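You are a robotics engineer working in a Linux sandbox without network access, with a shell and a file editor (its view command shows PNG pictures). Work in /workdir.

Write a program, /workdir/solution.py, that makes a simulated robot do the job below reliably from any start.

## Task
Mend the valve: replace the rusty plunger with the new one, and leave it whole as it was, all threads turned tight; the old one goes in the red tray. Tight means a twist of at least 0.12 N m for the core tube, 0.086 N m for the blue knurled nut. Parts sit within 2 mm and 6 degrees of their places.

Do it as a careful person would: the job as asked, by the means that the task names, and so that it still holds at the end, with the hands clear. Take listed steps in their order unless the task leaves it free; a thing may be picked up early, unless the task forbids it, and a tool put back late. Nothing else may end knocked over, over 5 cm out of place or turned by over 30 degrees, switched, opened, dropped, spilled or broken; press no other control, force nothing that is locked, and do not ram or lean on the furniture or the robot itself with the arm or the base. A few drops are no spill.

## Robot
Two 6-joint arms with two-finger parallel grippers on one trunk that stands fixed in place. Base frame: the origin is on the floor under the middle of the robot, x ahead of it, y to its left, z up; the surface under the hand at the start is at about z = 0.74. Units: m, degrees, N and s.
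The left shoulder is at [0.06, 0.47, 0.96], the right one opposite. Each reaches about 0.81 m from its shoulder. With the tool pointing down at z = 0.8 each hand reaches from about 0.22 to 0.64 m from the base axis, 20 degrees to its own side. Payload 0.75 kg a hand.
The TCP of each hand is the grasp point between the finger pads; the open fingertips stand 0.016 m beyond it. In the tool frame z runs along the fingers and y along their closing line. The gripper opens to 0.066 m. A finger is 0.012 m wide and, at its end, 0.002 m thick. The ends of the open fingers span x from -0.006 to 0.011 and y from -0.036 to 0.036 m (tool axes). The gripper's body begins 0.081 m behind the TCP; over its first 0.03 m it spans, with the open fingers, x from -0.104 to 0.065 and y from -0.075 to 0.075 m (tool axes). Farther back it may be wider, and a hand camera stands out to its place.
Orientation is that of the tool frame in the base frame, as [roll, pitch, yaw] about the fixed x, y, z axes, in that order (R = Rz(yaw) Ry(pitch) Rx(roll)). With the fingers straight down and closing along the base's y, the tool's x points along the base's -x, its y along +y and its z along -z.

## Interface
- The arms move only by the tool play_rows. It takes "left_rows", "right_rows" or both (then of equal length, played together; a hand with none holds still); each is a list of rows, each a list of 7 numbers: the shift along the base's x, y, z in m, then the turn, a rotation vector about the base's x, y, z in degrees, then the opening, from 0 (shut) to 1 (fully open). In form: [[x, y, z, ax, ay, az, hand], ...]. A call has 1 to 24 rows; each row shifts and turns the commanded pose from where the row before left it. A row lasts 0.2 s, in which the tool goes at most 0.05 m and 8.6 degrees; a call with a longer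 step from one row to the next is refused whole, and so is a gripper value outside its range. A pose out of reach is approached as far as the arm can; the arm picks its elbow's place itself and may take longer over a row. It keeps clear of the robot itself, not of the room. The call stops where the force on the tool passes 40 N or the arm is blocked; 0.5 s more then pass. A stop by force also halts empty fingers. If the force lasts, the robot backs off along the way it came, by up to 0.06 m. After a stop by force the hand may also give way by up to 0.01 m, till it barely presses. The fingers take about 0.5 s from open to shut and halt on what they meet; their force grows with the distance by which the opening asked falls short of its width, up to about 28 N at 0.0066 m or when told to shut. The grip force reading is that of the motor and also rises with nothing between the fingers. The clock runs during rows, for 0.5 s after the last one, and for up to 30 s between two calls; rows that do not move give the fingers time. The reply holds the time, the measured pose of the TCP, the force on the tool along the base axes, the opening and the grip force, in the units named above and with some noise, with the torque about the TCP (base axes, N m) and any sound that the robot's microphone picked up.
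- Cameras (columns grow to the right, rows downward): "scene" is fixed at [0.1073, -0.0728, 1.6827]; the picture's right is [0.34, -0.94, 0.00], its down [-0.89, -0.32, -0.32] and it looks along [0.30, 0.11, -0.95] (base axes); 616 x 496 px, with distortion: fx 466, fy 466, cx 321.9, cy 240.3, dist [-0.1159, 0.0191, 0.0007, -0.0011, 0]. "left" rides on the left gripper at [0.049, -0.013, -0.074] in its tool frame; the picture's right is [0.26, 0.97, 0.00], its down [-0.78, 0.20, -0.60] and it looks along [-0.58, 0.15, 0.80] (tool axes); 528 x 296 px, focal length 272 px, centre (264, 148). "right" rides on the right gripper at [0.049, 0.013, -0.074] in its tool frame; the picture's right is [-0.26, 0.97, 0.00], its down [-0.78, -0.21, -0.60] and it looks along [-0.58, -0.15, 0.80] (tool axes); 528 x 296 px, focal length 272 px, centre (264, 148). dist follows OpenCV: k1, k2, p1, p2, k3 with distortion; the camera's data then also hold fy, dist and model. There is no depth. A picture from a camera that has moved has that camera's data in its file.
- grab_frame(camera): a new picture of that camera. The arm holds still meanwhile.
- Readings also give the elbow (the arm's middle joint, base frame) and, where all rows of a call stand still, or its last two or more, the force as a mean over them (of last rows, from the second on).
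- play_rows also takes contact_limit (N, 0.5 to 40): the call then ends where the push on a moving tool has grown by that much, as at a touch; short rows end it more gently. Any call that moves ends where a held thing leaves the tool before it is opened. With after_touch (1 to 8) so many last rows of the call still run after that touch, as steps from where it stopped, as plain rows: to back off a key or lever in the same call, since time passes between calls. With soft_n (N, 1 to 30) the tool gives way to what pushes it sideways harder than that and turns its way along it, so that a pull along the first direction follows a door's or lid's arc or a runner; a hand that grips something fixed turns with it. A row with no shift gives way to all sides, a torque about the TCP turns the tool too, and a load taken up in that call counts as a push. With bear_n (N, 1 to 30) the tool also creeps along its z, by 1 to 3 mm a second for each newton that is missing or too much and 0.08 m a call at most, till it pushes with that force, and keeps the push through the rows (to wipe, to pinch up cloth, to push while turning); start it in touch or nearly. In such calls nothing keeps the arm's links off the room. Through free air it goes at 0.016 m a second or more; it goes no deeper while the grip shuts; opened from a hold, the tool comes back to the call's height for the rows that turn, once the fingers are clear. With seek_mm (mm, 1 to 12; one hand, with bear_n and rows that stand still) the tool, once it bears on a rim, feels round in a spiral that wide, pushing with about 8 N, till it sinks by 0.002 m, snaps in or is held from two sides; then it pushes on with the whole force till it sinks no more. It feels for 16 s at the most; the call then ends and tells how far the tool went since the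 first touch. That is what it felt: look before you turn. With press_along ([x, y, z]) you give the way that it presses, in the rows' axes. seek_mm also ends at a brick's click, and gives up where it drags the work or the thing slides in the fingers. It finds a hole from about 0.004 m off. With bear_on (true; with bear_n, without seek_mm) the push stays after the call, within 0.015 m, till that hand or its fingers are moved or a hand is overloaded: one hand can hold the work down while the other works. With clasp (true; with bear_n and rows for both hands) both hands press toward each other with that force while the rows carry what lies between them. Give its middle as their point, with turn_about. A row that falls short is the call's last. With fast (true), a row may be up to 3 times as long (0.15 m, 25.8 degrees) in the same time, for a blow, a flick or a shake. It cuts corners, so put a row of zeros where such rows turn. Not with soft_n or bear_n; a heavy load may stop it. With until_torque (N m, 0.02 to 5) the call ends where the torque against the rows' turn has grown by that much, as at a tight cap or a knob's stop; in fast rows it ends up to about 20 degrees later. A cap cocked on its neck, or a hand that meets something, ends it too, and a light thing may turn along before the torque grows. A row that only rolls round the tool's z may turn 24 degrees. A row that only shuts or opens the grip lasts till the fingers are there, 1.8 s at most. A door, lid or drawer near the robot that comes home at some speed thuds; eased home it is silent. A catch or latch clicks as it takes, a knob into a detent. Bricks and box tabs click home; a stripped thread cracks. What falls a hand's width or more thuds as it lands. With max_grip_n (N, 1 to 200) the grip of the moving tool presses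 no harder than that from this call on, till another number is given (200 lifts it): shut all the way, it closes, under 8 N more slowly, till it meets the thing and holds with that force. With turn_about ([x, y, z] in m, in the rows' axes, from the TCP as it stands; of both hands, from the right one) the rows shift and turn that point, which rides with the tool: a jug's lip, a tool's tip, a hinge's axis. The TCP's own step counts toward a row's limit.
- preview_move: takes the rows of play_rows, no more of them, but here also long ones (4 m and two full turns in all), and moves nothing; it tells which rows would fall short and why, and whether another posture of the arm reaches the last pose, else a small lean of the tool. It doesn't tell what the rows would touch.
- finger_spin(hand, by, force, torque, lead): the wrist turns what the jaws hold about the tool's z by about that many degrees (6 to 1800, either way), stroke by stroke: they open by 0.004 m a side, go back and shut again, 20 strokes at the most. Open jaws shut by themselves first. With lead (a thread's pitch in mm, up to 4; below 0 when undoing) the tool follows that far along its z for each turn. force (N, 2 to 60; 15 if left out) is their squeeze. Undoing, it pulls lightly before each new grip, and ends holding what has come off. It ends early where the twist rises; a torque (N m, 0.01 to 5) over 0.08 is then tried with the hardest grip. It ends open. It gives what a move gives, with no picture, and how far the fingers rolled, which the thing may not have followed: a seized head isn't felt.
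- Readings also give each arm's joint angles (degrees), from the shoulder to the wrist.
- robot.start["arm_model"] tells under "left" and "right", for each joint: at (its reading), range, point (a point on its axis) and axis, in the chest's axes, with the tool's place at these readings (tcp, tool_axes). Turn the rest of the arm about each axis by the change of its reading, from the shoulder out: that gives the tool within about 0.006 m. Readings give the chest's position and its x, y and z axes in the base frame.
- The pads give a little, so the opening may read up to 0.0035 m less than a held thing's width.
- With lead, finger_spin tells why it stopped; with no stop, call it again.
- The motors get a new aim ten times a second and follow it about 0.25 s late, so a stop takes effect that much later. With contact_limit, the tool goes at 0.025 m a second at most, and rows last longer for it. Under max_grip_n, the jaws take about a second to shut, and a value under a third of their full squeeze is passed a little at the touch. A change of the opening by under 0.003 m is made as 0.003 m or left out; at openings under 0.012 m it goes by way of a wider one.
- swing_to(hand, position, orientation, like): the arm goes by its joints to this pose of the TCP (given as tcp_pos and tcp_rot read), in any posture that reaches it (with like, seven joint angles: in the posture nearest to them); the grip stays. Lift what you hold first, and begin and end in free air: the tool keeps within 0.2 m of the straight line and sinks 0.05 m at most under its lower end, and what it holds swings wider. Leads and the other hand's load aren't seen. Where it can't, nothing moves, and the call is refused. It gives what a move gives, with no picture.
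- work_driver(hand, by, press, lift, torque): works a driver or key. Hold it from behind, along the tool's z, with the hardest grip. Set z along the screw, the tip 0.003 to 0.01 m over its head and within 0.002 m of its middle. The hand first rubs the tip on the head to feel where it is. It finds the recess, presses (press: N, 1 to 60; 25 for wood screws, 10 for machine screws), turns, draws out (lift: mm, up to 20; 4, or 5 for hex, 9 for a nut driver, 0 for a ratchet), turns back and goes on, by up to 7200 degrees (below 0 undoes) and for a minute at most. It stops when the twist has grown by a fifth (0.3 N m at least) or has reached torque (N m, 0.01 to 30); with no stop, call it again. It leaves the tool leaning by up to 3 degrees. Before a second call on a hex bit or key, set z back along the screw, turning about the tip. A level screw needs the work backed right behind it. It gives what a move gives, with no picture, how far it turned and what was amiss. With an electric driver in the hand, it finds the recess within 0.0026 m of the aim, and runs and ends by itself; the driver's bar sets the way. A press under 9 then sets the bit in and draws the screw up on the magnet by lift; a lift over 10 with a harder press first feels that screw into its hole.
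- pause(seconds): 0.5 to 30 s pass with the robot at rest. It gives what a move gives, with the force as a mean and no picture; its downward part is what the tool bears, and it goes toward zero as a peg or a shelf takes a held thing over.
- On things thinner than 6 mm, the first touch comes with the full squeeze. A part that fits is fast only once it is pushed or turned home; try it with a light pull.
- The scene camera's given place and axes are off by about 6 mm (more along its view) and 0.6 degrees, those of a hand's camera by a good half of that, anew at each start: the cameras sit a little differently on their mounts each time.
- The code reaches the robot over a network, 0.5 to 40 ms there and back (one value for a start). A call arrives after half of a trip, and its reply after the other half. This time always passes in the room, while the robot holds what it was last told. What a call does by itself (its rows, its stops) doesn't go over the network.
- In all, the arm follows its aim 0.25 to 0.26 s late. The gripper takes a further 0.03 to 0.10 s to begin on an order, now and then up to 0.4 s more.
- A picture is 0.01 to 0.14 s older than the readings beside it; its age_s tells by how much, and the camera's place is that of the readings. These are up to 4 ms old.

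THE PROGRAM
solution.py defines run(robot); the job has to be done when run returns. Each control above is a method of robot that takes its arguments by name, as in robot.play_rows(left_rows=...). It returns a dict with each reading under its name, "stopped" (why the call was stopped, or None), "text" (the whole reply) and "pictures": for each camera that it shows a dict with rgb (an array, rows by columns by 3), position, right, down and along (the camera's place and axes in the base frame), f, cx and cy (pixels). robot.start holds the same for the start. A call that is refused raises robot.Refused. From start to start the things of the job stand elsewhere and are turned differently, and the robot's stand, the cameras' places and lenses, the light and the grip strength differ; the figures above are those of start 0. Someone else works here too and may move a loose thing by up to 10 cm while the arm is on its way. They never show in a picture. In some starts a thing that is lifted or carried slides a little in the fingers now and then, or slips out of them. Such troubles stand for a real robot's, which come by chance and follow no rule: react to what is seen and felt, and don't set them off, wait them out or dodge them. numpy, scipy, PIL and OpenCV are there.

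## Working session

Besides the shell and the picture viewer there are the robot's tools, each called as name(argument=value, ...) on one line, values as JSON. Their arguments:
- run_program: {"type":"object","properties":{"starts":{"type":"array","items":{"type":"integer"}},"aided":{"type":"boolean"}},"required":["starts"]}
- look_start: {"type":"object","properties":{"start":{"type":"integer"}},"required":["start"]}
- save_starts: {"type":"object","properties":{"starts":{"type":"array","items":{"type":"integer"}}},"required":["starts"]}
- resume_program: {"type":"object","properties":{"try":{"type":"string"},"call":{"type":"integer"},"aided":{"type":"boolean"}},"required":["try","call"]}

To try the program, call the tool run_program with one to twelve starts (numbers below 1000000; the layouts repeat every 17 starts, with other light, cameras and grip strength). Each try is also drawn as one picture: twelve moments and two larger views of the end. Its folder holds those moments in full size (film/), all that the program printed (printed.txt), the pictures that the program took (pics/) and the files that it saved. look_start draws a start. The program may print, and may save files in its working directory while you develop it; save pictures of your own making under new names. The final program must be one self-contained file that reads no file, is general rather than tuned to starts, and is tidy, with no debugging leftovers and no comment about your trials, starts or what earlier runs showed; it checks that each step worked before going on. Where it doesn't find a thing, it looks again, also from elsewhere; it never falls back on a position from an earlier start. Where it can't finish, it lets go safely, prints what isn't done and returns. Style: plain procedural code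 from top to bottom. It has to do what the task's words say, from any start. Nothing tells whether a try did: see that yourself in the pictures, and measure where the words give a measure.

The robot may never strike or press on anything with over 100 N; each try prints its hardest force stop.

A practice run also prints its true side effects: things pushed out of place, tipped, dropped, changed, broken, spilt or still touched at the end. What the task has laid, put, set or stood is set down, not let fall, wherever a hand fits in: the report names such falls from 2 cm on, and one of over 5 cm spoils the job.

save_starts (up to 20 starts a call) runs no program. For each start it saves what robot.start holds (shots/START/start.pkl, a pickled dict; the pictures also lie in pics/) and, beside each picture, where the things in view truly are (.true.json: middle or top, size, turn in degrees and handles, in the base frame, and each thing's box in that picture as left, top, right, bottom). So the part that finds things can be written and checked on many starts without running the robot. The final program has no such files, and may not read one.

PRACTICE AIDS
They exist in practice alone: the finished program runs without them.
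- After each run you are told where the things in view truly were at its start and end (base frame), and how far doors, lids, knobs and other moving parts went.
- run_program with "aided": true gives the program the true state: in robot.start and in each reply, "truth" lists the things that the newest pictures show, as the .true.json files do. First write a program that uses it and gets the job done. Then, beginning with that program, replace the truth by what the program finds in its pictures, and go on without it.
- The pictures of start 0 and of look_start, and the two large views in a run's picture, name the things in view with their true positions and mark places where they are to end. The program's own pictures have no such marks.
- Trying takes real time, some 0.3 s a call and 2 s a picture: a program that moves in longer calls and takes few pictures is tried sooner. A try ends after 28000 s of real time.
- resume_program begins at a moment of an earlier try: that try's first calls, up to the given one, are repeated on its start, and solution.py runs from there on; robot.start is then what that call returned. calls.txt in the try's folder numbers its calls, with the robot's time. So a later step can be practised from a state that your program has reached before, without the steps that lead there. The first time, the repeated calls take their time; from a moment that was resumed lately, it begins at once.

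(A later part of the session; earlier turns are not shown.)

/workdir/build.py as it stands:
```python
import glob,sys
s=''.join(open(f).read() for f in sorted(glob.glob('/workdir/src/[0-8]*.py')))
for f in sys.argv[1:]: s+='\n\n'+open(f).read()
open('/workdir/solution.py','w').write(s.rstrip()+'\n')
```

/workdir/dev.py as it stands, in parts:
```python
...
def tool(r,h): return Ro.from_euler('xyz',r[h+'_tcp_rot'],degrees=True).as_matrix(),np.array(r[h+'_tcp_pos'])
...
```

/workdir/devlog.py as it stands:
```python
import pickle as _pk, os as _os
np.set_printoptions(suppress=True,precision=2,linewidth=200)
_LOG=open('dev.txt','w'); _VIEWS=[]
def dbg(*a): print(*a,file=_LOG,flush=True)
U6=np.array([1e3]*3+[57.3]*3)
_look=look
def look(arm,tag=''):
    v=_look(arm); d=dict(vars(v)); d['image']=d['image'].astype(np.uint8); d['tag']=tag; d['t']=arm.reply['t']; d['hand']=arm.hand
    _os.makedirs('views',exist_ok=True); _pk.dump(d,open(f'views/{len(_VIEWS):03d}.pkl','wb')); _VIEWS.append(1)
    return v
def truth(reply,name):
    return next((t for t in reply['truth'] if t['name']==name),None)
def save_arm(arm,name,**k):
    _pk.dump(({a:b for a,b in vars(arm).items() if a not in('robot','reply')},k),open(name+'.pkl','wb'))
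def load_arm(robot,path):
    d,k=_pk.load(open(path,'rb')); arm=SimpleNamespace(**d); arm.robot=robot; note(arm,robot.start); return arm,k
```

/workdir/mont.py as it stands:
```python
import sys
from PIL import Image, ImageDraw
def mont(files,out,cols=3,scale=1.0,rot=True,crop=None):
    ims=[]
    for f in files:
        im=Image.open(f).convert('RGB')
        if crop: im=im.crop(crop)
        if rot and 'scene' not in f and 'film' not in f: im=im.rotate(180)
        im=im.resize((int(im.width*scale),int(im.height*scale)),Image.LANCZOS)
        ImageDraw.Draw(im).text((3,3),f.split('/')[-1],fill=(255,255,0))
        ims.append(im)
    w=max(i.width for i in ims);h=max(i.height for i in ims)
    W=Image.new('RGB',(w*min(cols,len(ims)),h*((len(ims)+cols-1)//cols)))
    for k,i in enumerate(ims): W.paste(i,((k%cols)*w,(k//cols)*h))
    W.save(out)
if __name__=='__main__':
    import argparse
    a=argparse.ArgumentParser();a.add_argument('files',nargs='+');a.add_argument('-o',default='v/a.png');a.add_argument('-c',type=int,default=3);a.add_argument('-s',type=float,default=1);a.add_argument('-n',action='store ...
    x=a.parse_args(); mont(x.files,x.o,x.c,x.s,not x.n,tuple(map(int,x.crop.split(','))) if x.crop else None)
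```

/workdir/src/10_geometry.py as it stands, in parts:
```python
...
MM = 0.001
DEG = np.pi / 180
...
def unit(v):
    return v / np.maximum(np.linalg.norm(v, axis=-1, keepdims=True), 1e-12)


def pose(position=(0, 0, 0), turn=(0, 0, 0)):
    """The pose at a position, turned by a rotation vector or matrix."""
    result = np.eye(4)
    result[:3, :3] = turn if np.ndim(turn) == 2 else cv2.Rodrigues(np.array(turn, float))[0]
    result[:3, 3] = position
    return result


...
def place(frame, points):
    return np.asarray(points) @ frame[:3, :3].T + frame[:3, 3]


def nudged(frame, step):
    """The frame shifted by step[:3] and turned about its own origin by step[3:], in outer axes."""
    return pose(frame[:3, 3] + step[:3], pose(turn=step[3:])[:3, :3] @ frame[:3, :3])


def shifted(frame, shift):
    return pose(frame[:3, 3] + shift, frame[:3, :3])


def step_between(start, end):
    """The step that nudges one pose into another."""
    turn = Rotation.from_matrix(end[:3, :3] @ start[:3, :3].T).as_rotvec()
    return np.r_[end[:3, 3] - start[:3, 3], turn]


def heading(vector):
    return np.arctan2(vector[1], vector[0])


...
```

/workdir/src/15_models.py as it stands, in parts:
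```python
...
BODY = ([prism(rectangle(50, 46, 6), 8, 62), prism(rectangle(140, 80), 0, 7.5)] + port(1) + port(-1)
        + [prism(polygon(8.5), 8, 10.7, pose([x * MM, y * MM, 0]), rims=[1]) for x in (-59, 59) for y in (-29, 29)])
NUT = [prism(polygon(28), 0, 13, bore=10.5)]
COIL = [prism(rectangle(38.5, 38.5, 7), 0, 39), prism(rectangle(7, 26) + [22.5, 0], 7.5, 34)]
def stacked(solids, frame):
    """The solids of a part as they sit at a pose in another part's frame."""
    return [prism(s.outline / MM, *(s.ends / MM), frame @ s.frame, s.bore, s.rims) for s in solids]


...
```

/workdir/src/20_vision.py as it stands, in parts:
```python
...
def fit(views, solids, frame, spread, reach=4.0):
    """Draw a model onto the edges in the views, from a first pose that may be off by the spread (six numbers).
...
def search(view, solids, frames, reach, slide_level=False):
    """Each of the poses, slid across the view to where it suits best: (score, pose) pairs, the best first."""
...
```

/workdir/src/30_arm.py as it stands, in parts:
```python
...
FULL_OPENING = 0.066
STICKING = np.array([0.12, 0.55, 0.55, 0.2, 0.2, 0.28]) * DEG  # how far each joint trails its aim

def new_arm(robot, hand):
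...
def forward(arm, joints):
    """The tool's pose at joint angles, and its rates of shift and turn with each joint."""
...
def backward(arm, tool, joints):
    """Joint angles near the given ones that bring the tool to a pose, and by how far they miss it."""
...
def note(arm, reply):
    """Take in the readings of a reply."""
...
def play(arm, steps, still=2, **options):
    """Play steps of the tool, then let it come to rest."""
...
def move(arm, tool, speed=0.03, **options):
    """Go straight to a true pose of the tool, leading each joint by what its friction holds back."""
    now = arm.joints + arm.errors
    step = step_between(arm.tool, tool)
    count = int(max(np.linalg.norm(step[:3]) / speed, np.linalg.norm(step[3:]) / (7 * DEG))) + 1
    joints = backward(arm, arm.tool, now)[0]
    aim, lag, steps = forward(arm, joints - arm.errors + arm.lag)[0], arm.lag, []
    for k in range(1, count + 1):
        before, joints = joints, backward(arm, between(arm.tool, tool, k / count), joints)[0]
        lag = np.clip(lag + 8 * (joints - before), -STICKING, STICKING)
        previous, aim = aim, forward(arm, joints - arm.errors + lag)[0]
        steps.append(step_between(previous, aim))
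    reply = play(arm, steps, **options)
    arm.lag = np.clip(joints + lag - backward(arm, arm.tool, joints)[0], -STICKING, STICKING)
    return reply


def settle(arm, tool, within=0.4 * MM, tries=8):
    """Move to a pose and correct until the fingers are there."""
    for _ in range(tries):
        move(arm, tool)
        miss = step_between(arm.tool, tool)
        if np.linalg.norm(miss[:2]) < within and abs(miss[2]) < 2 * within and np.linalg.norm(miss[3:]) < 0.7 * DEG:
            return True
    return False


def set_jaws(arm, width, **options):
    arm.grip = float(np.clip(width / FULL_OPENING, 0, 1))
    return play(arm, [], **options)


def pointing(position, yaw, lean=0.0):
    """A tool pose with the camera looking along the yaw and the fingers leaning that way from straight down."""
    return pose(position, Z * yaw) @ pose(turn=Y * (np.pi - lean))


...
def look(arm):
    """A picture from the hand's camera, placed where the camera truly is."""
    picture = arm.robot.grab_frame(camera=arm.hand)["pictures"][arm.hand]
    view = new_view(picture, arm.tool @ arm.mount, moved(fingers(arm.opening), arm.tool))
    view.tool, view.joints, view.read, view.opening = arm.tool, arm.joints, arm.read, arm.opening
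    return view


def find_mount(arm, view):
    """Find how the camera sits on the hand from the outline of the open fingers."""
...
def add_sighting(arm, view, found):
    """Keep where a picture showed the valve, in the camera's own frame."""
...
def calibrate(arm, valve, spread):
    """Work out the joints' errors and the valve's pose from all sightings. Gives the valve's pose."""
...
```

```bash
cd /workdir; cat runs/005_start1/dev.txt
```

```text
mount True [ 51.18 -12.73 -75.1 ]
0 0.6881549423985509 [ 2.72  6.89 -0.89  0.86  0.09  1.13]
[ 0.32 -0.4   0.45  0.51 -0.74 -0.97] [ 0.   -0.01  0.01  0.    0.    0.02]
1 0.6313252617051233 [-0.07 -0.13  0.78 -0.17  0.   -0.08]
[ 0.31 -0.11  0.13  0.55 -0.46 -1.02] [ 0.18 -0.15 -0.07 -0.    0.   -0.05]
2 0.6240185352199102 [-1.9  -2.46  0.3  -0.59  0.73 -0.14]
[ 0.4  -0.41  0.6   0.12 -1.26 -0.88] [ 0.39 -0.25 -0.12 -0.    0.   -0.24]
3 0.579698720864076 [ 0.79 -0.71  0.43  0.14 -0.02  0.3 ]
[ 0.38 -0.32  0.49  0.19 -1.24 -0.92] [ 0.98 -0.76 -0.18 -0.    0.   -0.17]
4 0.6198286781958441 [ 0.53  0.27  0.49  0.09 -0.03 -0.04]
[ 0.34 -0.23  0.38  0.24 -1.23 -0.98] [ 1.49 -1.07 -0.24 -0.    0.   -0.18]
goal
[-1.35 -0.08 -9.43  0.76  0.98 -0.24] [-1.81 -4.16  2.67  1.43 -9.16 12.75] [ 0.06  1.27 -0.1   0.17  0.06 -0.24]
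[-0.35  0.52 -1.4   0.2   0.13 -0.04] [-0.06 -1.27  0.1  -0.17 -0.06  0.24] [ 0.01  0.13  0.08 -0.06  0.02 -0.01]
[-0.15 -0.68  1.63 -0.3   0.05  0.66] [-0.01 -0.13 -0.08  0.06 -0.02  0.01] [-0.04 -0.15 -0.09  0.27  0.07  0.53]
[ 0.14  0.23 -0.07 -0.08 -0.16 -0.04] [ 0.04  0.15  0.09 -0.26 -0.07 -0.54] [-0.01 -0.11  0.19 -0.07 -0.25 -0.02]
goal
[ 0.4  -0.44  3.03 -0.16 -0.22  0.46] [ 0.57  1.13 -0.98  0.07  0.02  0.59] [ 0.02 -0.26 -0.19 -0.05  0.19  0.5 ]
[-0.48 -0.34 -0.88 -0.09  0.13  0.37] [-0.02  0.26  0.19  0.05 -0.19 -0.5 ] [ 0.    0.06  0.08  0.17 -0.11  0.31]
[-0.09  0.75 -0.09  0.2   0.13 -0.24] [-0.   -0.06 -0.08 -0.17  0.11 -0.31] [-0.04  0.05 -0.05 -0.05  0.24 -0.26]
[ 0.11 -0.25 -0.08 -0.02  0.06  0.26] [ 0.04 -0.05  0.05  0.05 -0.24  0.26] [-0.01  0.07 -0.1   0.06  0.06  0.23]
goal
[ 1.3  -0.19 -0.86 -0.11 -0.01 -0.03] [-3.59  0.67  2.19 -0.07 -2.89 -3.83] [-0.13  0.21 -0.17  0.09 -0.12 -0.19]
[ 0.29  1.93 -1.    0.38  0.22 -0.03] [ 0.13 -0.21  0.17 -0.09  0.12  0.19] [-0.15  0.14 -0.03 -0.15  0.3  -0.12]
[-0.93  0.02 -1.89  0.24  0.08 -0.13] [ 0.15 -0.14  0.03  0.15 -0.3   0.12] [ 0.13  0.15  0.14 -0.14 -0.08  0.06]
[-1.03 -1.08  0.03 -0.12  0.14 -0.03] [-0.13 -0.16 -0.14  0.14  0.08 -0.06] [ 0.11  0.01 -0.02  0.2   0.04  0.  ]
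goal
[-1.45  1.7  -1.11  0.25  0.09 -0.13] [ 5.53 -2.74  2.12 -0.19  0.59  5.63] [ 0.04 -0.15  0.48 -0.11 -0.08 -0.05]
[-0.75 -0.01  0.8  -0.1   0.02 -0.03] [-0.04  0.15 -0.48  0.11  0.08  0.05] [ 0.04 -0.18  0.13  0.09 -0.01 -0.03]
[-0.35 -0.41  1.31 -0.17 -0.05  0.07] [-0.03  0.18 -0.13 -0.09  0.01  0.03] [ 0.03 -0.18  0.02  0.09 -0.    0.07]
[ 0.54  0.29  0.3   0.18 -0.12 -0.04] [-0.03  0.18 -0.02 -0.08  0.   -0.07] [ 0.02  0.04 -0.12 -0.23  0.14  0.07]
goal
[-0.36  3.88 -1.3   0.17  0.04  0.39] [ 1.01 -1.05  5.83  0.23 -4.83  0.96] [-0.27 -0.32  0.79 -0.1  -0.32  0.16]
[-1.3   0.18 -0.18  0.03  0.04  0.09] [ 0.27  0.32 -0.79  0.1   0.32 -0.16] [ 0.11 -0.12  0.24  0.01 -0.06  0.2 ]
[-0.5  -1.52  0.82 -0.04  0.1  -0.31] [-0.11  0.12 -0.23 -0.01  0.06 -0.2 ] [ 0.14  0.09 -0.31  0.11  0.27 -0.22]
[-1.19 -0.12 -1.48  0.1   0.24 -0.21] [-0.14 -0.09  0.31 -0.11 -0.27  0.22] [ 0.08  0.15  0.08  0.13  0.01 -0.19]
goal
[ 0.89  0.15 -0.22 -0.08  0.12 -0.13] [-3.48  2.02 -7.39 -0.13  5.13 -3.21] [-0.16  0.13 -0.16  0.15  0.06 -0.35]
[ 1.89  0.84 -0.62  0.07 -0.16 -0.24] [ 0.16 -0.13  0.16 -0.15 -0.06  0.35] [-0.18  0.13 -0.09 -0.18 -0.11 -0.34]
[-0.42  0.87 -1.14  0.27  0.07  0.26] [ 0.18 -0.13  0.09  0.18  0.11  0.34] [ 0.02  0.07  0.12 -0.15  0.04  0.35]
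[ 1.27 -1.65  1.19 -0.22 -0.16  0.37] [-0.02 -0.07 -0.12  0.15 -0.04 -0.35] [ 0.01  0.11 -0.43  0.05  0.05  0.36]
goal
[-1.1  -1.41 -0.    0.14 -0.23 -0.14] [-0.51 -0.25  0.57 -0.05 -0.05 -0.86] [ 0.34 -0.    0.   -0.28 -0.07  0.32]
[ 0.24  0.58 -0.3  -0.    0.04 -0.23] [-0.34  0.   -0.    0.28  0.07 -0.32] [-0.09 -0.    0.06  0.03 -0.03 -0.33]
[-0.56  1.19  0.97  0.21  0.26 -0.14] [ 0.09  0.   -0.07 -0.03  0.03  0.33] [-0.07 -0.09 -0.06  0.04  0.48 -0.22]
[ 1.44  0.58  0.6   0.   -0.38  0.06] [ 0.07  0.09  0.06 -0.04 -0.48  0.22] [-0.06 -0.1   0.04 -0.29 -0.2   0.11]
goal
[ 2.22  0.36  1.75 -0.   -0.09  0.16] [ 0.2   0.7  -1.2   0.29  0.77  0.03] [-0.2   0.07 -0.47 -0.07  0.33 -0.02]
[ 0.31 -0.03  0.34  0.06 -0.02  0.06] [ 0.2  -0.07  0.47  0.07 -0.33  0.02] [ 0.    0.04 -0.13 -0.06  0.12  0.09]
[-0.19 -0.62 -0.65 -0.15  0.04 -0.03] [-0.   -0.04  0.13  0.06 -0.12 -0.09] [ 0.01  0.06  0.04  0.15 -0.17 -0.07]
[-0.39  0.87 -0.57  0.2   0.12 -0.14] [-0.01 -0.06 -0.04 -0.15  0.17  0.07] [-0.02  0.03  0.08 -0.06  0.13 -0.13]
goal
[-0.76 -0.42 -0.25 -0.36 -0.17  0.17] [-0.04 -0.17  0.61  0.06 -0.67  0.08] [ 0.05 -0.25  0.46  0.15 -0.58  0.16]
[ 0.03 -0.14  2.03  0.07 -0.16 -0.14] [-0.05  0.25 -0.46 -0.15  0.58 -0.16] [ 0.08 -0.17 -0.15 -0.18  0.25  0.01]
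[-0.56 -0.32 -0.08  0.06  0.12 -0.03] [-0.08  0.17  0.15  0.18 -0.25 -0.01] [ 0.06  0.06 -0.07  0.04  0.15  0.01]
[-0.86  0.89 -2.67  0.07  0.12 -0.03] [-0.06 -0.06  0.07 -0.04 -0.15 -0.01] [-0.02  0.06  0.46  0.04 -0.39 -0.06]
goal
[ 0.78  1.28 -0.82  0.27  0.07  0.46] [ 0.45 -0.52 -0.12 -0.04  0.5   0.5 ] [-0.12  0.14 -0.06 -0.15  0.16  0.4 ]
[ 0.57  0.38 -0.41  0.05  0.13  0.47] [ 0.12 -0.15  0.06  0.15 -0.16 -0.4 ] [-0.11  0.14 -0.13  0.06  0.13  0.33]
[ 0.56 -0.6   0.31 -0.22 -0.02 -0.13] [ 0.11 -0.13  0.13 -0.06 -0.13 -0.33] [-0.06  0.02 -0.09  0.15 -0.1  -0.25]
[-1.64  1.2  -0.71  0.14 -0.09 -0.44] [ 0.06 -0.02  0.09 -0.15  0.1   0.25] [ 0.11 -0.28  0.6  -0.17 -0.29 -0.26]
goal
[-2.28 -1.27  2.64 -0.01  0.05 -0.13] [-0.29  0.37 -0.62  0.17  0.22  0.08] [ 0.3  -0.3  -0.07  0.05  0.4   0.15]
[ 0.94  0.32  0.75 -0.   -0.23 -0.14] [-0.3   0.3   0.07 -0.05 -0.4  -0.15] [-0.04 -0.08 -0.03 -0.18 -0.06 -0.11]
[-2.57  2.54 -2.6   0.68  0.64  0.26] [0.04 0.08 0.03 0.18 0.06 0.11] [ 0.02  0.13  0.33 -0.03  0.47  0.29]
[ 0.44 -0.38 -0.45 -0.01  0.05 -0.03] [-0.02 -0.13 -0.33  0.03 -0.47 -0.29] [-0.02  0.15 -0.16  0.04  0.03 -0.07]
goal
[ 0.75 -0.69  0.3  -0.07 -0.03 -0.23] [-0.1  -0.08 -0.03 -0.04  0.09 -0.05] [-0.02  0.12 -0.25  0.04  0.06 -0.27]
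[ 0.95  0.51 -0.11  0.14 -0.09  0.06] [ 0.02 -0.12  0.25 -0.04 -0.06  0.27] [-0.06  0.08 -0.11 -0.17  0.06  0.06]
[-0.23  0.51 -0.61  0.07  0.12 -0.23] [ 0.06 -0.08  0.11  0.17 -0.06 -0.06] [-0.04  0.03  0.08  0.04  0.02 -0.29]
[ 0.55  0.71  1.3  -0.01 -0.37  0.26] [ 0.04 -0.03 -0.08 -0.04 -0.02  0.29] [ 0.   -0.28  0.18 -0.28 -0.16  0.37]
goal
[ 0.79  0.66  2.19 -0.01 -0.09  0.16] [ 0.1   0.18 -0.08  0.28  0.17 -0.27] [-0.11 -0.18 -0.16 -0.06  0.27  0.08]
[-0.81  0.87 -1.51 -0.08 -0.02 -0.03] [ 0.11  0.18  0.16  0.06 -0.27 -0.08] [-0.02 -0.14  0.54  0.05 -0.47 -0.07]
[-0.01  1.05 -0.33  0.34 -0.01  0.06] [ 0.02  0.14 -0.54 -0.05  0.47  0.07] [ 0.02  0.04  0.01 -0.27  0.19  0.18]
[ 0.6  -1.25  1.   -0.29 -0.1  -0.23] [-0.02 -0.04 -0.01  0.27 -0.19 -0.18] [-0.   -0.01 -0.19  0.14 -0.07 -0.28]
goal
[-0.41  0.64 -0.62  0.07 -0.02 -0.14] [-0.06  0.26 -0.32 -0.14  0.33  0.22] [ 0.01 -0.07  0.23 -0.07 -0.14 -0.1 ]
[-0.5  -0.47  0.26  0.06  0.26 -0.03] [-0.01  0.07 -0.24  0.07  0.14  0.1 ] [ 0.02  0.12 -0.25  0.15  0.36 -0.07]
[-0.31  0.34 -1.63  0.2  -0.01  0.16] [-0.02 -0.12  0.25 -0.15 -0.36  0.07] [ 0.07  0.12  0.14 -0.17 -0.13  0.29]
[ 0.58 -1.06  0.69 -0.08 -0.02  0.27] [-0.07 -0.12 -0.14  0.17  0.13 -0.29] [ 0.02  0.12 -0.33  0.05  0.14  0.27]
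```

```bash
cd /workdir; cat > x2.py <<'E'
def run(robot):
    arm=new_arm(robot,'left')
    T=pointing([0.375,0.155,0.92],-45*DEG); move(arm,T)
    def q(): return backward(arm,arm.read,arm.joints)[0]
    q0=q(); p0=arm.read
    def rep(tag): dbg(tag,np.degrees(q()-q0),step_between(p0,arm.read)[:3]*1e3,arm.reply['left_contact_force'],arm.reply['t'])
    for i in range(3): play(arm,[],still=1); rep('still')
    for i in range(2): note(arm,robot.pause(seconds=3)); rep('pause')
    cmd=np.zeros(6)
    for d in [np.array([.2,.2,.2,.2,.2,.2])*DEG]*7+[np.array([-.2]*6)*DEG]*11:
        a=forward(arm,q0+cmd)[0]; cmd=cmd+d; b=forward(arm,q0+cmd)[0]
        play(arm,[step_between(a,b)],still=1); rep(f'{np.degrees(cmd[0]):.1f}')
    for d in [np.array([.05]*6)*DEG*-1]*8:
        a=forward(arm,q0+cmd)[0]; cmd=cmd+d; b=forward(arm,q0+cmd)[0]
        play(arm,[step_between(a,b)],still=1); rep(f'{np.degrees(cmd[0]):.2f}')
    for i in range(2): note(arm,robot.pause(seconds=3)); rep('pause')
E
python3 build.py devlog.py x2.py
```

```text
(no output)
```

run_program(starts=[1], aided=true)

```text
start 1: the program ran to its end; ended at 43 s after 34 calls; force stops 0; side effects: none; picture: runs/006_start1/film.png
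truly, at the start (base frame, m): new plunger middle [0.475, 0.166, 0.763], turned -125.0 degrees; black coil middle [0.375, 0.151, 0.834], turned -90.0 degrees; core tube middle [0.375, 0.155, 0.83], turned -90.0 degrees; blue knurled nut middle [0.375, 0.155, 0.86], turned -90.0 degrees; reject tray top [0.449, 0.016, 0.744], turned -129.0 degrees; plunger holder middle [0.345, -0.035, 0.75], turned -90.0 degrees; red tray middle [0.449, 0.016, 0.752], turned -129.0 degrees; red lead middle [0.283, -0.311, 0.745]; blue lead middle [0.313, -0.323, 0.746]
truly, at the end (base frame, m): black coil middle [0.375, 0.151, 0.834], turned -90.0 degrees; core tube middle [0.375, 0.155, 0.83], turned -90.0 degrees; blue knurled nut middle [0.375, 0.155, 0.86], turned -90.0 degrees; reject tray top [0.449, 0.016, 0.744], turned -129.0 degrees; red tray middle [0.449, 0.016, 0.752], turned -129.0 degrees; plunger holder middle [0.345, -0.035, 0.75], turned -90.0 degrees; valve leaflet middle [0.673, 0.138, 0.873], turned -94.0 degrees; red lead middle [0.283, -0.311, 0.745]; blue lead middle [0.313, -0.323, 0.746]
```

```bash
cd /workdir; cat runs/006_start1/dev.txt
```

```text
still [ 0.    0.02 -0.05 -0.    0.03  0.  ] [ 0.1 -0.1  0.1] [-3.2, 2.0, 0.5] 3.5
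still [ 0.02  0.04 -0.09  0.    0.05  0.02] [ 0.1 -0.3  0.1] [-3.0, 3.6, 0.3] 4.2
still [ 0.02 -0.   -0.04  0.   -0.06  0.02] [ 0.2 -0.4  0.2] [-2.5, 3.0, -0.9] 4.9
pause [ 0.05  0.13 -0.27  0.    0.04 -0.05] [ 0.6 -1.1  0.3] [-2.0, 3.2, -0.5] 8.4
pause [ 0.06  0.11 -0.26  0.   -0.05 -0.04] [ 0.7 -1.4  0.4] [-2.4, 1.4, 0.0] 11.9
0.2 [ 0.34  0.16 -0.23  0.    0.17  0.24] [-1.5 -2.2 -0.1] [-2.4, 2.9, 0.2] 12.8
0.4 [ 0.57  0.35 -0.31  0.32  0.45  0.46] [-4.  -3.7 -1.2] [-0.1, 0.0, 1.3] 13.7
0.6 [ 0.61  0.43 -0.28  0.54  0.45  0.54] [-4.9 -4.3 -1.9] [0.8, 0.5, 1.3] 14.6
0.8 [ 0.97  0.66 -0.01  0.54  0.64  0.79] [-8.5 -4.6 -5. ] [1.5, -0.3, 1.5] 15.6
1.0 [1.35 0.8  0.26 0.78 0.83 1.2 ] [-12.7  -5.6  -7.3] [1.0, -1.0, 0.6] 16.5
1.2 [1.5  0.97 0.46 1.01 1.05 1.28] [-15.5  -5.5  -9.5] [0.1, 0.9, 1.0] 17.4
1.4 [1.71 1.1  0.7  1.03 1.17 1.49] [-18.   -5.3 -11.6] [0.2, 1.8, 1.3] 18.3
1.2 [1.7  1.25 0.73 1.25 1.39 1.51] [-19.2  -5.  -12.8] [-2.1, 1.4, 0.5] 19.2
1.0 [1.7  1.33 0.58 0.92 0.97 1.51] [-16.9  -5.8 -12.8] [-1.8, 1.8, 0.1] 20.1
0.8 [1.44 1.32 0.48 0.9  0.88 1.25] [-14.8  -5.  -12.3] [-0.5, 1.3, -1.1] 21.0
0.6 [1.41 1.27 0.44 0.57 0.67 1.23] [-13.2  -4.8 -11.8] [-0.3, 0.9, -1.4] 21.9
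0.4 [1.3  1.26 0.03 0.25 0.7  1.22] [-10.3  -5.   -9.8] [-2.1, 1.0, -1.7] 22.9
0.2 [ 0.98  1.3  -0.1   0.23  0.4   0.91] [-7.3 -4.5 -9.5] [-0.6, 0.5, -1.7] 23.8
0.0 [ 0.87  1.24 -0.12 -0.   -0.02  0.37] [-5.  -4.5 -9. ] [1.3, -1.1, -1.8] 24.7
-0.2 [ 0.64  1.01 -0.1  -0.32 -0.32  0.35] [-2.2 -3.3 -7.4] [-0.1, -0.3, -2.9] 25.6
-0.4 [ 0.32  0.68 -0.37 -0.42 -0.72  0.06] [ 2.  -3.5 -3.5] [1.5, -2.5, -2.6] 26.5
-0.6 [ 0.24  0.46 -0.49 -0.63 -0.88 -0.04] [ 3.9 -3.6 -1.2] [1.5, -2.2, -0.9] 27.4
-0.8 [-0.05  0.23 -0.64 -0.82 -1.3  -0.16] [ 7.7 -3.2  1.4] [1.8, -3.3, -1.4] 28.4
-0.85 [-0.02  0.22 -0.78 -0.93 -1.15 -0.09] [ 7.9 -3.3  2.2] [1.3, -1.2, -2.9] 29.3
-0.90 [-0.13  0.16 -0.87 -0.93 -1.   -0.2 ] [ 8.5 -2.7  3.1] [-0.9, -0.2, -2.8] 30.2
-0.95 [-0.16  0.18 -1.21 -0.92 -0.79 -0.24] [ 9.4 -3.2  4.6] [-0.7, 0.0, -1.0] 31.1
-1.00 [-0.31  0.15 -1.31 -1.13 -0.76 -0.42] [11.  -2.2  5.4] [0.2, 0.5, -2.6] 32.0
-1.05 [-0.31  0.08 -1.26 -1.12 -1.14 -0.42] [11.8 -3.   5.7] [1.7, -3.0, -1.0] 32.9
-1.10 [-0.4   0.07 -1.29 -1.12 -1.11 -0.51] [12.3 -2.5  5.9] [-0.2, 0.6, -2.2] 33.9
-1.15 [-0.48  0.04 -1.3  -1.11 -1.06 -0.59] [12.7 -2.   6.2] [0.2, -1.0, -2.8] 34.8
-1.20 [-0.48 -0.02 -1.4  -1.11 -1.   -0.69] [12.9 -2.3  7.2] [0.6, -1.4, -1.6] 35.7
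pause [-0.52 -0.12 -1.45 -1.1  -1.06 -0.74] [13.5 -2.4  8.2] [0.8, -1.5, -1.5] 39.2
pause [-0.57 -0.14 -1.59 -1.1  -1.   -0.68] [14.1 -2.5  9.1] [0.8, -1.6, -0.9] 42.7
```

```bash
cd /workdir; python3 - <<'E'
s=open('src/30_arm.py').read()
s=s.replace("np.array([0.12, 0.55, 0.55, 0.2, 0.2, 0.28])","np.array([0.15, 0.55, 0.45, 0.08, 0.05, 0.22])")
s=s.replace("lag + 8 * (joints - before)","lag + 1.5 * (joints - before)")
a=s.index("def settle(");b=s.index("def set_jaws(")
s=s[:a]+'''def trim(arm, tool, point):
    """Swing the wrist alone, which hardly sticks, to bring a point of the tool over its place."""
    rates = forward(arm, arm.joints)[1][:, 3:]
    lever = arm.tool[:3, :3] @ point
    sideways = (rates[:3] + np.cross(rates[3:].T, lever).T)[:2]
    miss = np.r_[(place(tool, point) - place(arm.tool, point))[:2], 0]
    turns = np.linalg.lstsq(np.r_[sideways, 0.2 * rates[5:]], 0.9 * miss, rcond=0.05)[0]
    return play(arm, [rates @ turns], still=1)


def settle(arm, tool, point=np.zeros(3), within=0.45 * MM, height=1.0 * MM, tries=10):
    """Move to a pose and correct until a point of the tool is at its place."""
    for _ in range(tries):
        miss = place(tool, point) - place(arm.tool, point)
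        sideways, turn = np.linalg.norm(miss[:2]), np.linalg.norm(step_between(arm.tool, tool)[3:])
        if abs(miss[2]) > height or sideways > 2.5 * MM or turn > 1.2 * DEG:
            move(arm, tool, still=1)
        elif sideways > within:
            trim(arm, tool, point)
        else:
            return True
    return False


'''+s[b:]
open('src/30_arm.py','w').write(s)
E
cat >> devlog.py <<'E'
_play=play
def play(arm,steps,still=2,**o):
    r=_play(arm,steps,still,**o); h=arm.hand
    dbg('   play',r['t'],arm.tool[:3,3]*1e3,'F',r[h+'_contact_force'],'op',r[h+'_opening'],r[h+'_grip_force'],r['stopped'] or '',o or '',extra(r)); return r
def extra(r):
    return ' / '.join(l for l in r['text'].split('\n') if not l.startswith(('t:','left_','right_','chest','left joints','right joints','stopped')))
E
cat > xc.py <<'E'
WHOLE=BODY+stacked(COIL,pose([0,0,.074]))+stacked(NUT,pose([0,0,.113]))
def aim_at(arm,point,yaw,lean,dist):
    T=pointing([0,0,0],yaw,lean); C=T@arm.mount
    return shifted(T,point-C[:3,3]-C[:3,:3]@unit(np.array([0,-0.13,1]))*dist)
def cal(robot):
    arm=new_arm(robot,'left'); other=new_arm(robot,'right')
    move(other,pointing([0.3,-0.3,1.04],0))
    c=truth(robot.start,'core tube'); V0=pose([*c['centre'][:2],0.74],Z*c['yaw']*DEG); V=V0
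    for k,(yaw,lean,dist) in enumerate([(-30,0,.24),(20,0,0.19),(-100,0,.19),(-45,0,.17)]):
        move(arm,aim_at(arm,V[:3,3]+[0,0,.06],yaw*DEG,lean*DEG,dist))
        v=look(arm)
        if k==0: dbg('mount',find_mount(arm,v),arm.mount[:3,3]*1e3)
        g=search(v,WHOLE,[nudged(V,np.r_[0,0,0,0,0,a*DEG]) for a in (-6,-3,0,3,6)],40)
        f=fit([v],WHOLE,g[0][1],[.01]*3+[.07]*3,6); f=fit([v],WHOLE,f.pose,[.01]*3+[.07]*3,2.5)
        dbg(k,f.score,step_between(V,f.pose)*U6)
        add_sighting(arm,v,f); V=calibrate(arm,V0,[.0002,.0002,.0002,1e-4,1e-4,0.002])
    save_arm(arm,'cal',V=V)
    return arm,V
def spin(arm,**k):
    r=note(arm,arm.robot.finger_spin(hand=arm.hand,**k)); dbg('spin',k,r['t'],arm.tool[:3,3]*1e3,r[arm.hand+'_opening'],r[arm.hand+'_grip_force'],r['stopped'],extra(r),r[arm.hand+'_joint angles'][-1]); 
    tell(r); return r
def tell(r,names=('core tube','black coil','blue knurled nut','rusty plunger','new plunger','spring')):
    dbg('  truth',[(t['name'],t.get('centre'),t.get('yaw'),t.get('tilt')) for t in r.get('truth',[]) if any(n in t['name'] for n in names)])
E
cat > x3.py <<'E'
def run(robot):
    arm,V=cal(robot); P=V[:3,3]
    move(arm,pointing(P+[0,0,.16],-45*DEG)); set_jaws(arm,0.044)
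    settle(arm,pointing(P+[0,0,.150],-45*DEG)); look(arm)
    settle(arm,pointing(P+[0,0,.131],-45*DEG)); look(arm)
    for i in range(3):
        r=spin(arm,by=-720,lead=-1.0,force=25); look(arm)
        if i==0: dbg([k for k in r])
    save_arm(arm,'a',V=V)
E
python3 build.py devlog.py xc.py x3.py
```

```text
(no output)
```

run_program(starts=[1], aided=true)

```text
start 1: the program ran to its end; ended at 207 s after 33 calls; force stops 0; side effects: valve coil is still touched; picture: runs/007_start1/film.png
truly, at the start (base frame, m): new plunger middle [0.475, 0.166, 0.763], turned -125.0 degrees; black coil middle [0.375, 0.151, 0.834], turned -90.0 degrees; core tube middle [0.375, 0.155, 0.83], turned -90.0 degrees; blue knurled nut middle [0.375, 0.155, 0.86], turned -90.0 degrees; reject tray top [0.449, 0.016, 0.744], turned -129.0 degrees; plunger holder middle [0.345, -0.035, 0.75], turned -90.0 degrees; red tray middle [0.449, 0.016, 0.752], turned -129.0 degrees; red lead middle [0.283, -0.311, 0.745]; blue lead middle [0.313, -0.323, 0.746]
truly, at the end (base frame, m): new plunger middle [0.475, 0.166, 0.763], turned -125.0 degrees; black coil middle [0.372, 0.154, 0.834], turned -160.0 degrees; core tube middle [0.375, 0.155, 0.83], turned -90.0 degrees; blue knurled nut middle [0.375, 0.155, 0.863], turned 57.0 degrees; reject tray top [0.449, 0.016, 0.744], turned -129.0 degrees; red tray middle [0.449, 0.016, 0.752], turned -129.0 degrees; plunger holder middle [0.345, -0.035, 0.75], turned -90.0 degrees; valve leaflet middle [0.673, 0.138, 0.873], turned -94.0 degrees; blue lead middle [0.313, -0.323, 0.746]; red lead middle [0.283, -0.311, 0.745]; blue plug middle [0.336, -0.373, 0.747], turned -90.0 degrees; red plug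 middle [0.336, -0.419, 0.747], turned -90.0 degrees
```

```bash
cd /workdir; cat runs/007_start1/dev.txt; python3 mont.py $(ls runs/007_start1/pics/*_left.png | tail -6) -s 1.1
```

```text
   play 2.9 [ 300.  -300.8 1046.4] F [3.1, 3.3, 1.3] op 0.066 0.2   
   play 5.5 [309.1 175.6 931.3] F [-2.1, 3.2, -0.5] op 0.066 0.1   
mount True [ 51.18 -12.71 -75.09]
0 0.6873634628530677 [ 2.59  7.18 -0.91  0.97  0.13  1.15]
   play 8.3 [344.   130.52 889.43] F [-2.8, 4.8, 0.1] op 0.066 0.0   
1 0.5819953084656354 [0.2  0.82 0.62 0.38 0.12 0.07]
   play 13.1 [367.84 189.91 889.34] F [2.8, -2.5, -1.2] op 0.066 0.0   
2 0.6125374567125289 [-0.45 -1.58  0.41 -0.29  0.06 -0.24]
   play 16.0 [350.62 169.56 878.27] F [1.5, -1.2, 0.9] op 0.066 0.0   
3 0.6368382332138284 [-0.3   0.26  0.89 -0.21 -0.02 -0.04]
   play 17.7 [373.59 153.35 899.21] F [-4.2, 4.9, -1.2] op 0.066 0.1   
   play 18.8 [373.68 153.26 899.32] F [-2.9, 2.1, 0.1] op 0.044 0.1   
   play 19.7 [373.69 154.17 888.75] F [-0.9, -0.3, 2.1] op 0.044 0.0   
   play 20.7 [374.52 156.17 887.65] F [-0.7, -1.0, 1.0] op 0.044 0.1   
   play 21.6 [374.92 154.77 887.67] F [1.6, -1.4, -0.5] op 0.044 0.0   
   play 22.5 [374.43 155.27 887.86] F [-1.4, 1.6, -2.5] op 0.044 0.0   
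   play 23.4 [375.23 155.66 888.75] F [-0.3, 0.6, -3.1] op 0.044 0.0   
   play 24.3 [376.82 155.54 890.75] F [-0.1, 1.4, -2.2] op 0.044 0.1   
   play 25.2 [376.32 154.65 890.76] F [1.6, -0.8, -1.5] op 0.044 0.0   
   play 26.1 [375.22 154.86 891.74] F [-1.0, 2.4, -2.1] op 0.044 0.0   
   play 27.1 [376.12 154.86 889.48] F [3.7, -4.1, -1.1] op 0.044 0.2   
   play 28.0 [374.62 155.28 888.27] F [4.0, -4.5, -0.2] op 0.044 0.0   
   play 28.9 [375.3  155.7  873.46] F [0.3, 0.3, 2.3] op 0.044 0.1   
   play 29.8 [374.31 155.69 869.94] F [-4.2, 4.6, 1.7] op 0.044 0.2   
   play 30.7 [374.21 154.6  870.05] F [-3.8, 2.6, -0.1] op 0.044 0.1   
   play 31.6 [375.2  154.59 870.26] F [-0.7, 2.1, -0.7] op 0.044 0.1   
spin {'by': -720, 'lead': -1.0, 'force': 25} 96.5 [374.51 155.49 873.52] 0.066 0.0 None fingers rolled: -690.0 / strokes: 5 147.5
  truth [('new plunger', [0.475, 0.166, 0.763], -125.0, 0), ('black coil', [0.374, 0.152, 0.834], -111.0, 0), ('core tube', [0.375, 0.155, 0.83], -90.0, 0), ('blue knurled nut', [0.375, 0.155, 0.863], -123.0, 0)]
['stopped', 'text', 't', 'left_tcp_pos', 'left_tcp_rot', 'left_contact_force', 'left_mean force', 'left_torque', 'left_opening', 'left_grip_force', 'left_joint angles', 'left_elbow', 'right_tcp_pos', 'right_tcp_rot', 'right_contact_force', 'right_mean force', 'right_torque', 'right_opening', 'right_grip_force', 'right_joint angles', 'right_elbow', 'chest position', 'chest axes', 'fingers rolled', 'strokes', 'truth', 'pictures']
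spin {'by': -720, 'lead': -1.0, 'force': 25} 162.4 [373.58 152.65 861.8 ] 0.066 0.1 None fingers rolled: -182.0 / strokes: 4 175.1
  truth [('new plunger', [0.475, 0.166, 0.763], -125.0, 0), ('black coil', [0.374, 0.152, 0.834], -111.0, 0), ('core tube', [0.375, 0.155, 0.83], -90.0, 0), ('blue knurled nut', [0.375, 0.155, 0.863], 57.0, 0)]
spin {'by': -720, 'lead': -1.0, 'force': 25} 206.8 [375.6  154.55 864.89] 0.0397 23.8 the grip shut on nothing fingers rolled: -340.0 / strokes: 3 -26.8
  truth [('new plunger', [0.475, 0.166, 0.763], -125.0, 0), ('black coil', [0.372, 0.154, 0.834], -160.0, 0), ('core tube', [0.375, 0.155, 0.83], -90.0, 0), ('blue knurled nut', [0.375, 0.155, 0.863], 57.0, 0)]
```

View /workdir/v/a.png

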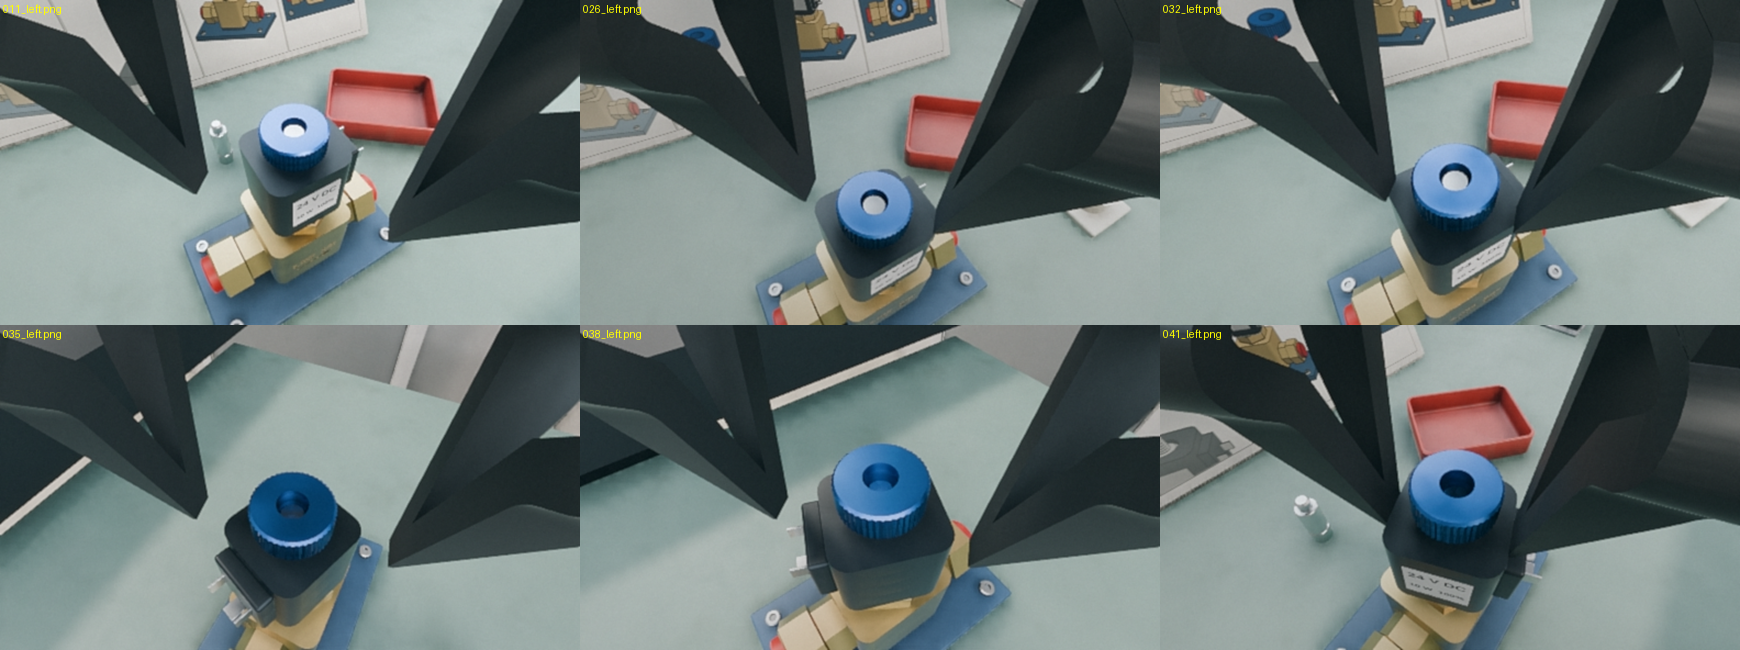

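```bash
cd /workdir; cat >> xc.py <<'E'
def roll(arm,angle,rise=0.0,rate=15,still=1,**o):
    """turn the last joint alone"""
    n=int(abs(angle)/(rate*DEG))+1
    ax=forward(arm,arm.joints)[1][3:,5]; ax=ax*np.sign(ax[2])
    r=play(arm,[np.r_[Z*rise/n,ax*angle/n]]*n,still=still,**o)
    dbg('      q6',r[arm.hand+'_joint angles'][-1],'torque',r[arm.hand+'_torque']); return r
def yaw_of(arm): return heading(-arm.tool[:3,0])
def spin_to(arm,q6): return roll(arm,q6*DEG-arm.joints[5],rate=23)
def unscrew(arm,P,z,width,strokes,pitch):
    for s in range(strokes):
        spin_to(arm,-160)
        settle(arm,pointing(P+[0,0,z],yaw_of(arm)))
        set_jaws(arm,0); 
        for k in range(4): roll(arm,80*DEG,pitch*80/360); 
        z+=pitch*320/360
        T=arm.tool; move(arm,shifted(T,Z*0.006)); tell(look2(arm))
        if arm.tool[2,3]-T[2,3]>0.004: return True
        move(arm,T); set_jaws(arm,width)
def look2(arm):
    look(arm); return arm.reply
E
cat > x3.py <<'E'
def run(robot):
    arm,V=cal(robot); P=V[:3,3]
    move(arm,pointing(P+[0,0,.16],-45*DEG)); set_jaws(arm,0.044)
    settle(arm,pointing(P+[0,0,.135],-45*DEG))
    dbg(unscrew(arm,P,.133,.044,4,.0015))
    move(arm,shifted(arm.tool,Z*0.03)); spin_to(arm,0); look(arm)
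    save_arm(arm,'a',V=V)
E
python3 build.py devlog.py xc.py x3.py
```

```text
(no output)
```

run_program(starts=[1], aided=true)

```text
start 1: the program ran to its end; ended at 108 s after 77 calls; force stops 0; side effects: none; picture: runs/008_start1/film.png
truly, at the start (base frame, m): new plunger middle [0.475, 0.166, 0.763], turned -125.0 degrees; black coil middle [0.375, 0.151, 0.834], turned -90.0 degrees; core tube middle [0.375, 0.155, 0.83], turned -90.0 degrees; blue knurled nut middle [0.375, 0.155, 0.86], turned -90.0 degrees; reject tray top [0.449, 0.016, 0.744], turned -129.0 degrees; plunger holder middle [0.345, -0.035, 0.75], turned -90.0 degrees; red tray middle [0.449, 0.016, 0.752], turned -129.0 degrees; red lead middle [0.283, -0.311, 0.745]; blue lead middle [0.313, -0.323, 0.746]
truly, at the end (base frame, m): new plunger middle [0.475, 0.166, 0.763], turned -125.0 degrees; black coil middle [0.375, 0.151, 0.834], turned -90.0 degrees; core tube middle [0.375, 0.155, 0.83], turned -90.0 degrees; blue knurled nut middle [0.375, 0.155, 0.865], turned 97.0 degrees; reject tray top [0.449, 0.016, 0.744], turned -129.0 degrees; red tray middle [0.449, 0.016, 0.752], turned -129.0 degrees; plunger holder middle [0.345, -0.035, 0.75], turned -90.0 degrees; blue lead middle [0.313, -0.323, 0.746]; red lead middle [0.283, -0.311, 0.745]; valve leaflet middle [0.673, 0.138, 0.873], turned -94.0 degrees; blue plug middle [0.336, -0.373, 0.747], turned -90.0 degrees; red plug middle [0.336, -0.419, 0.747], turned -90.0 degrees
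```

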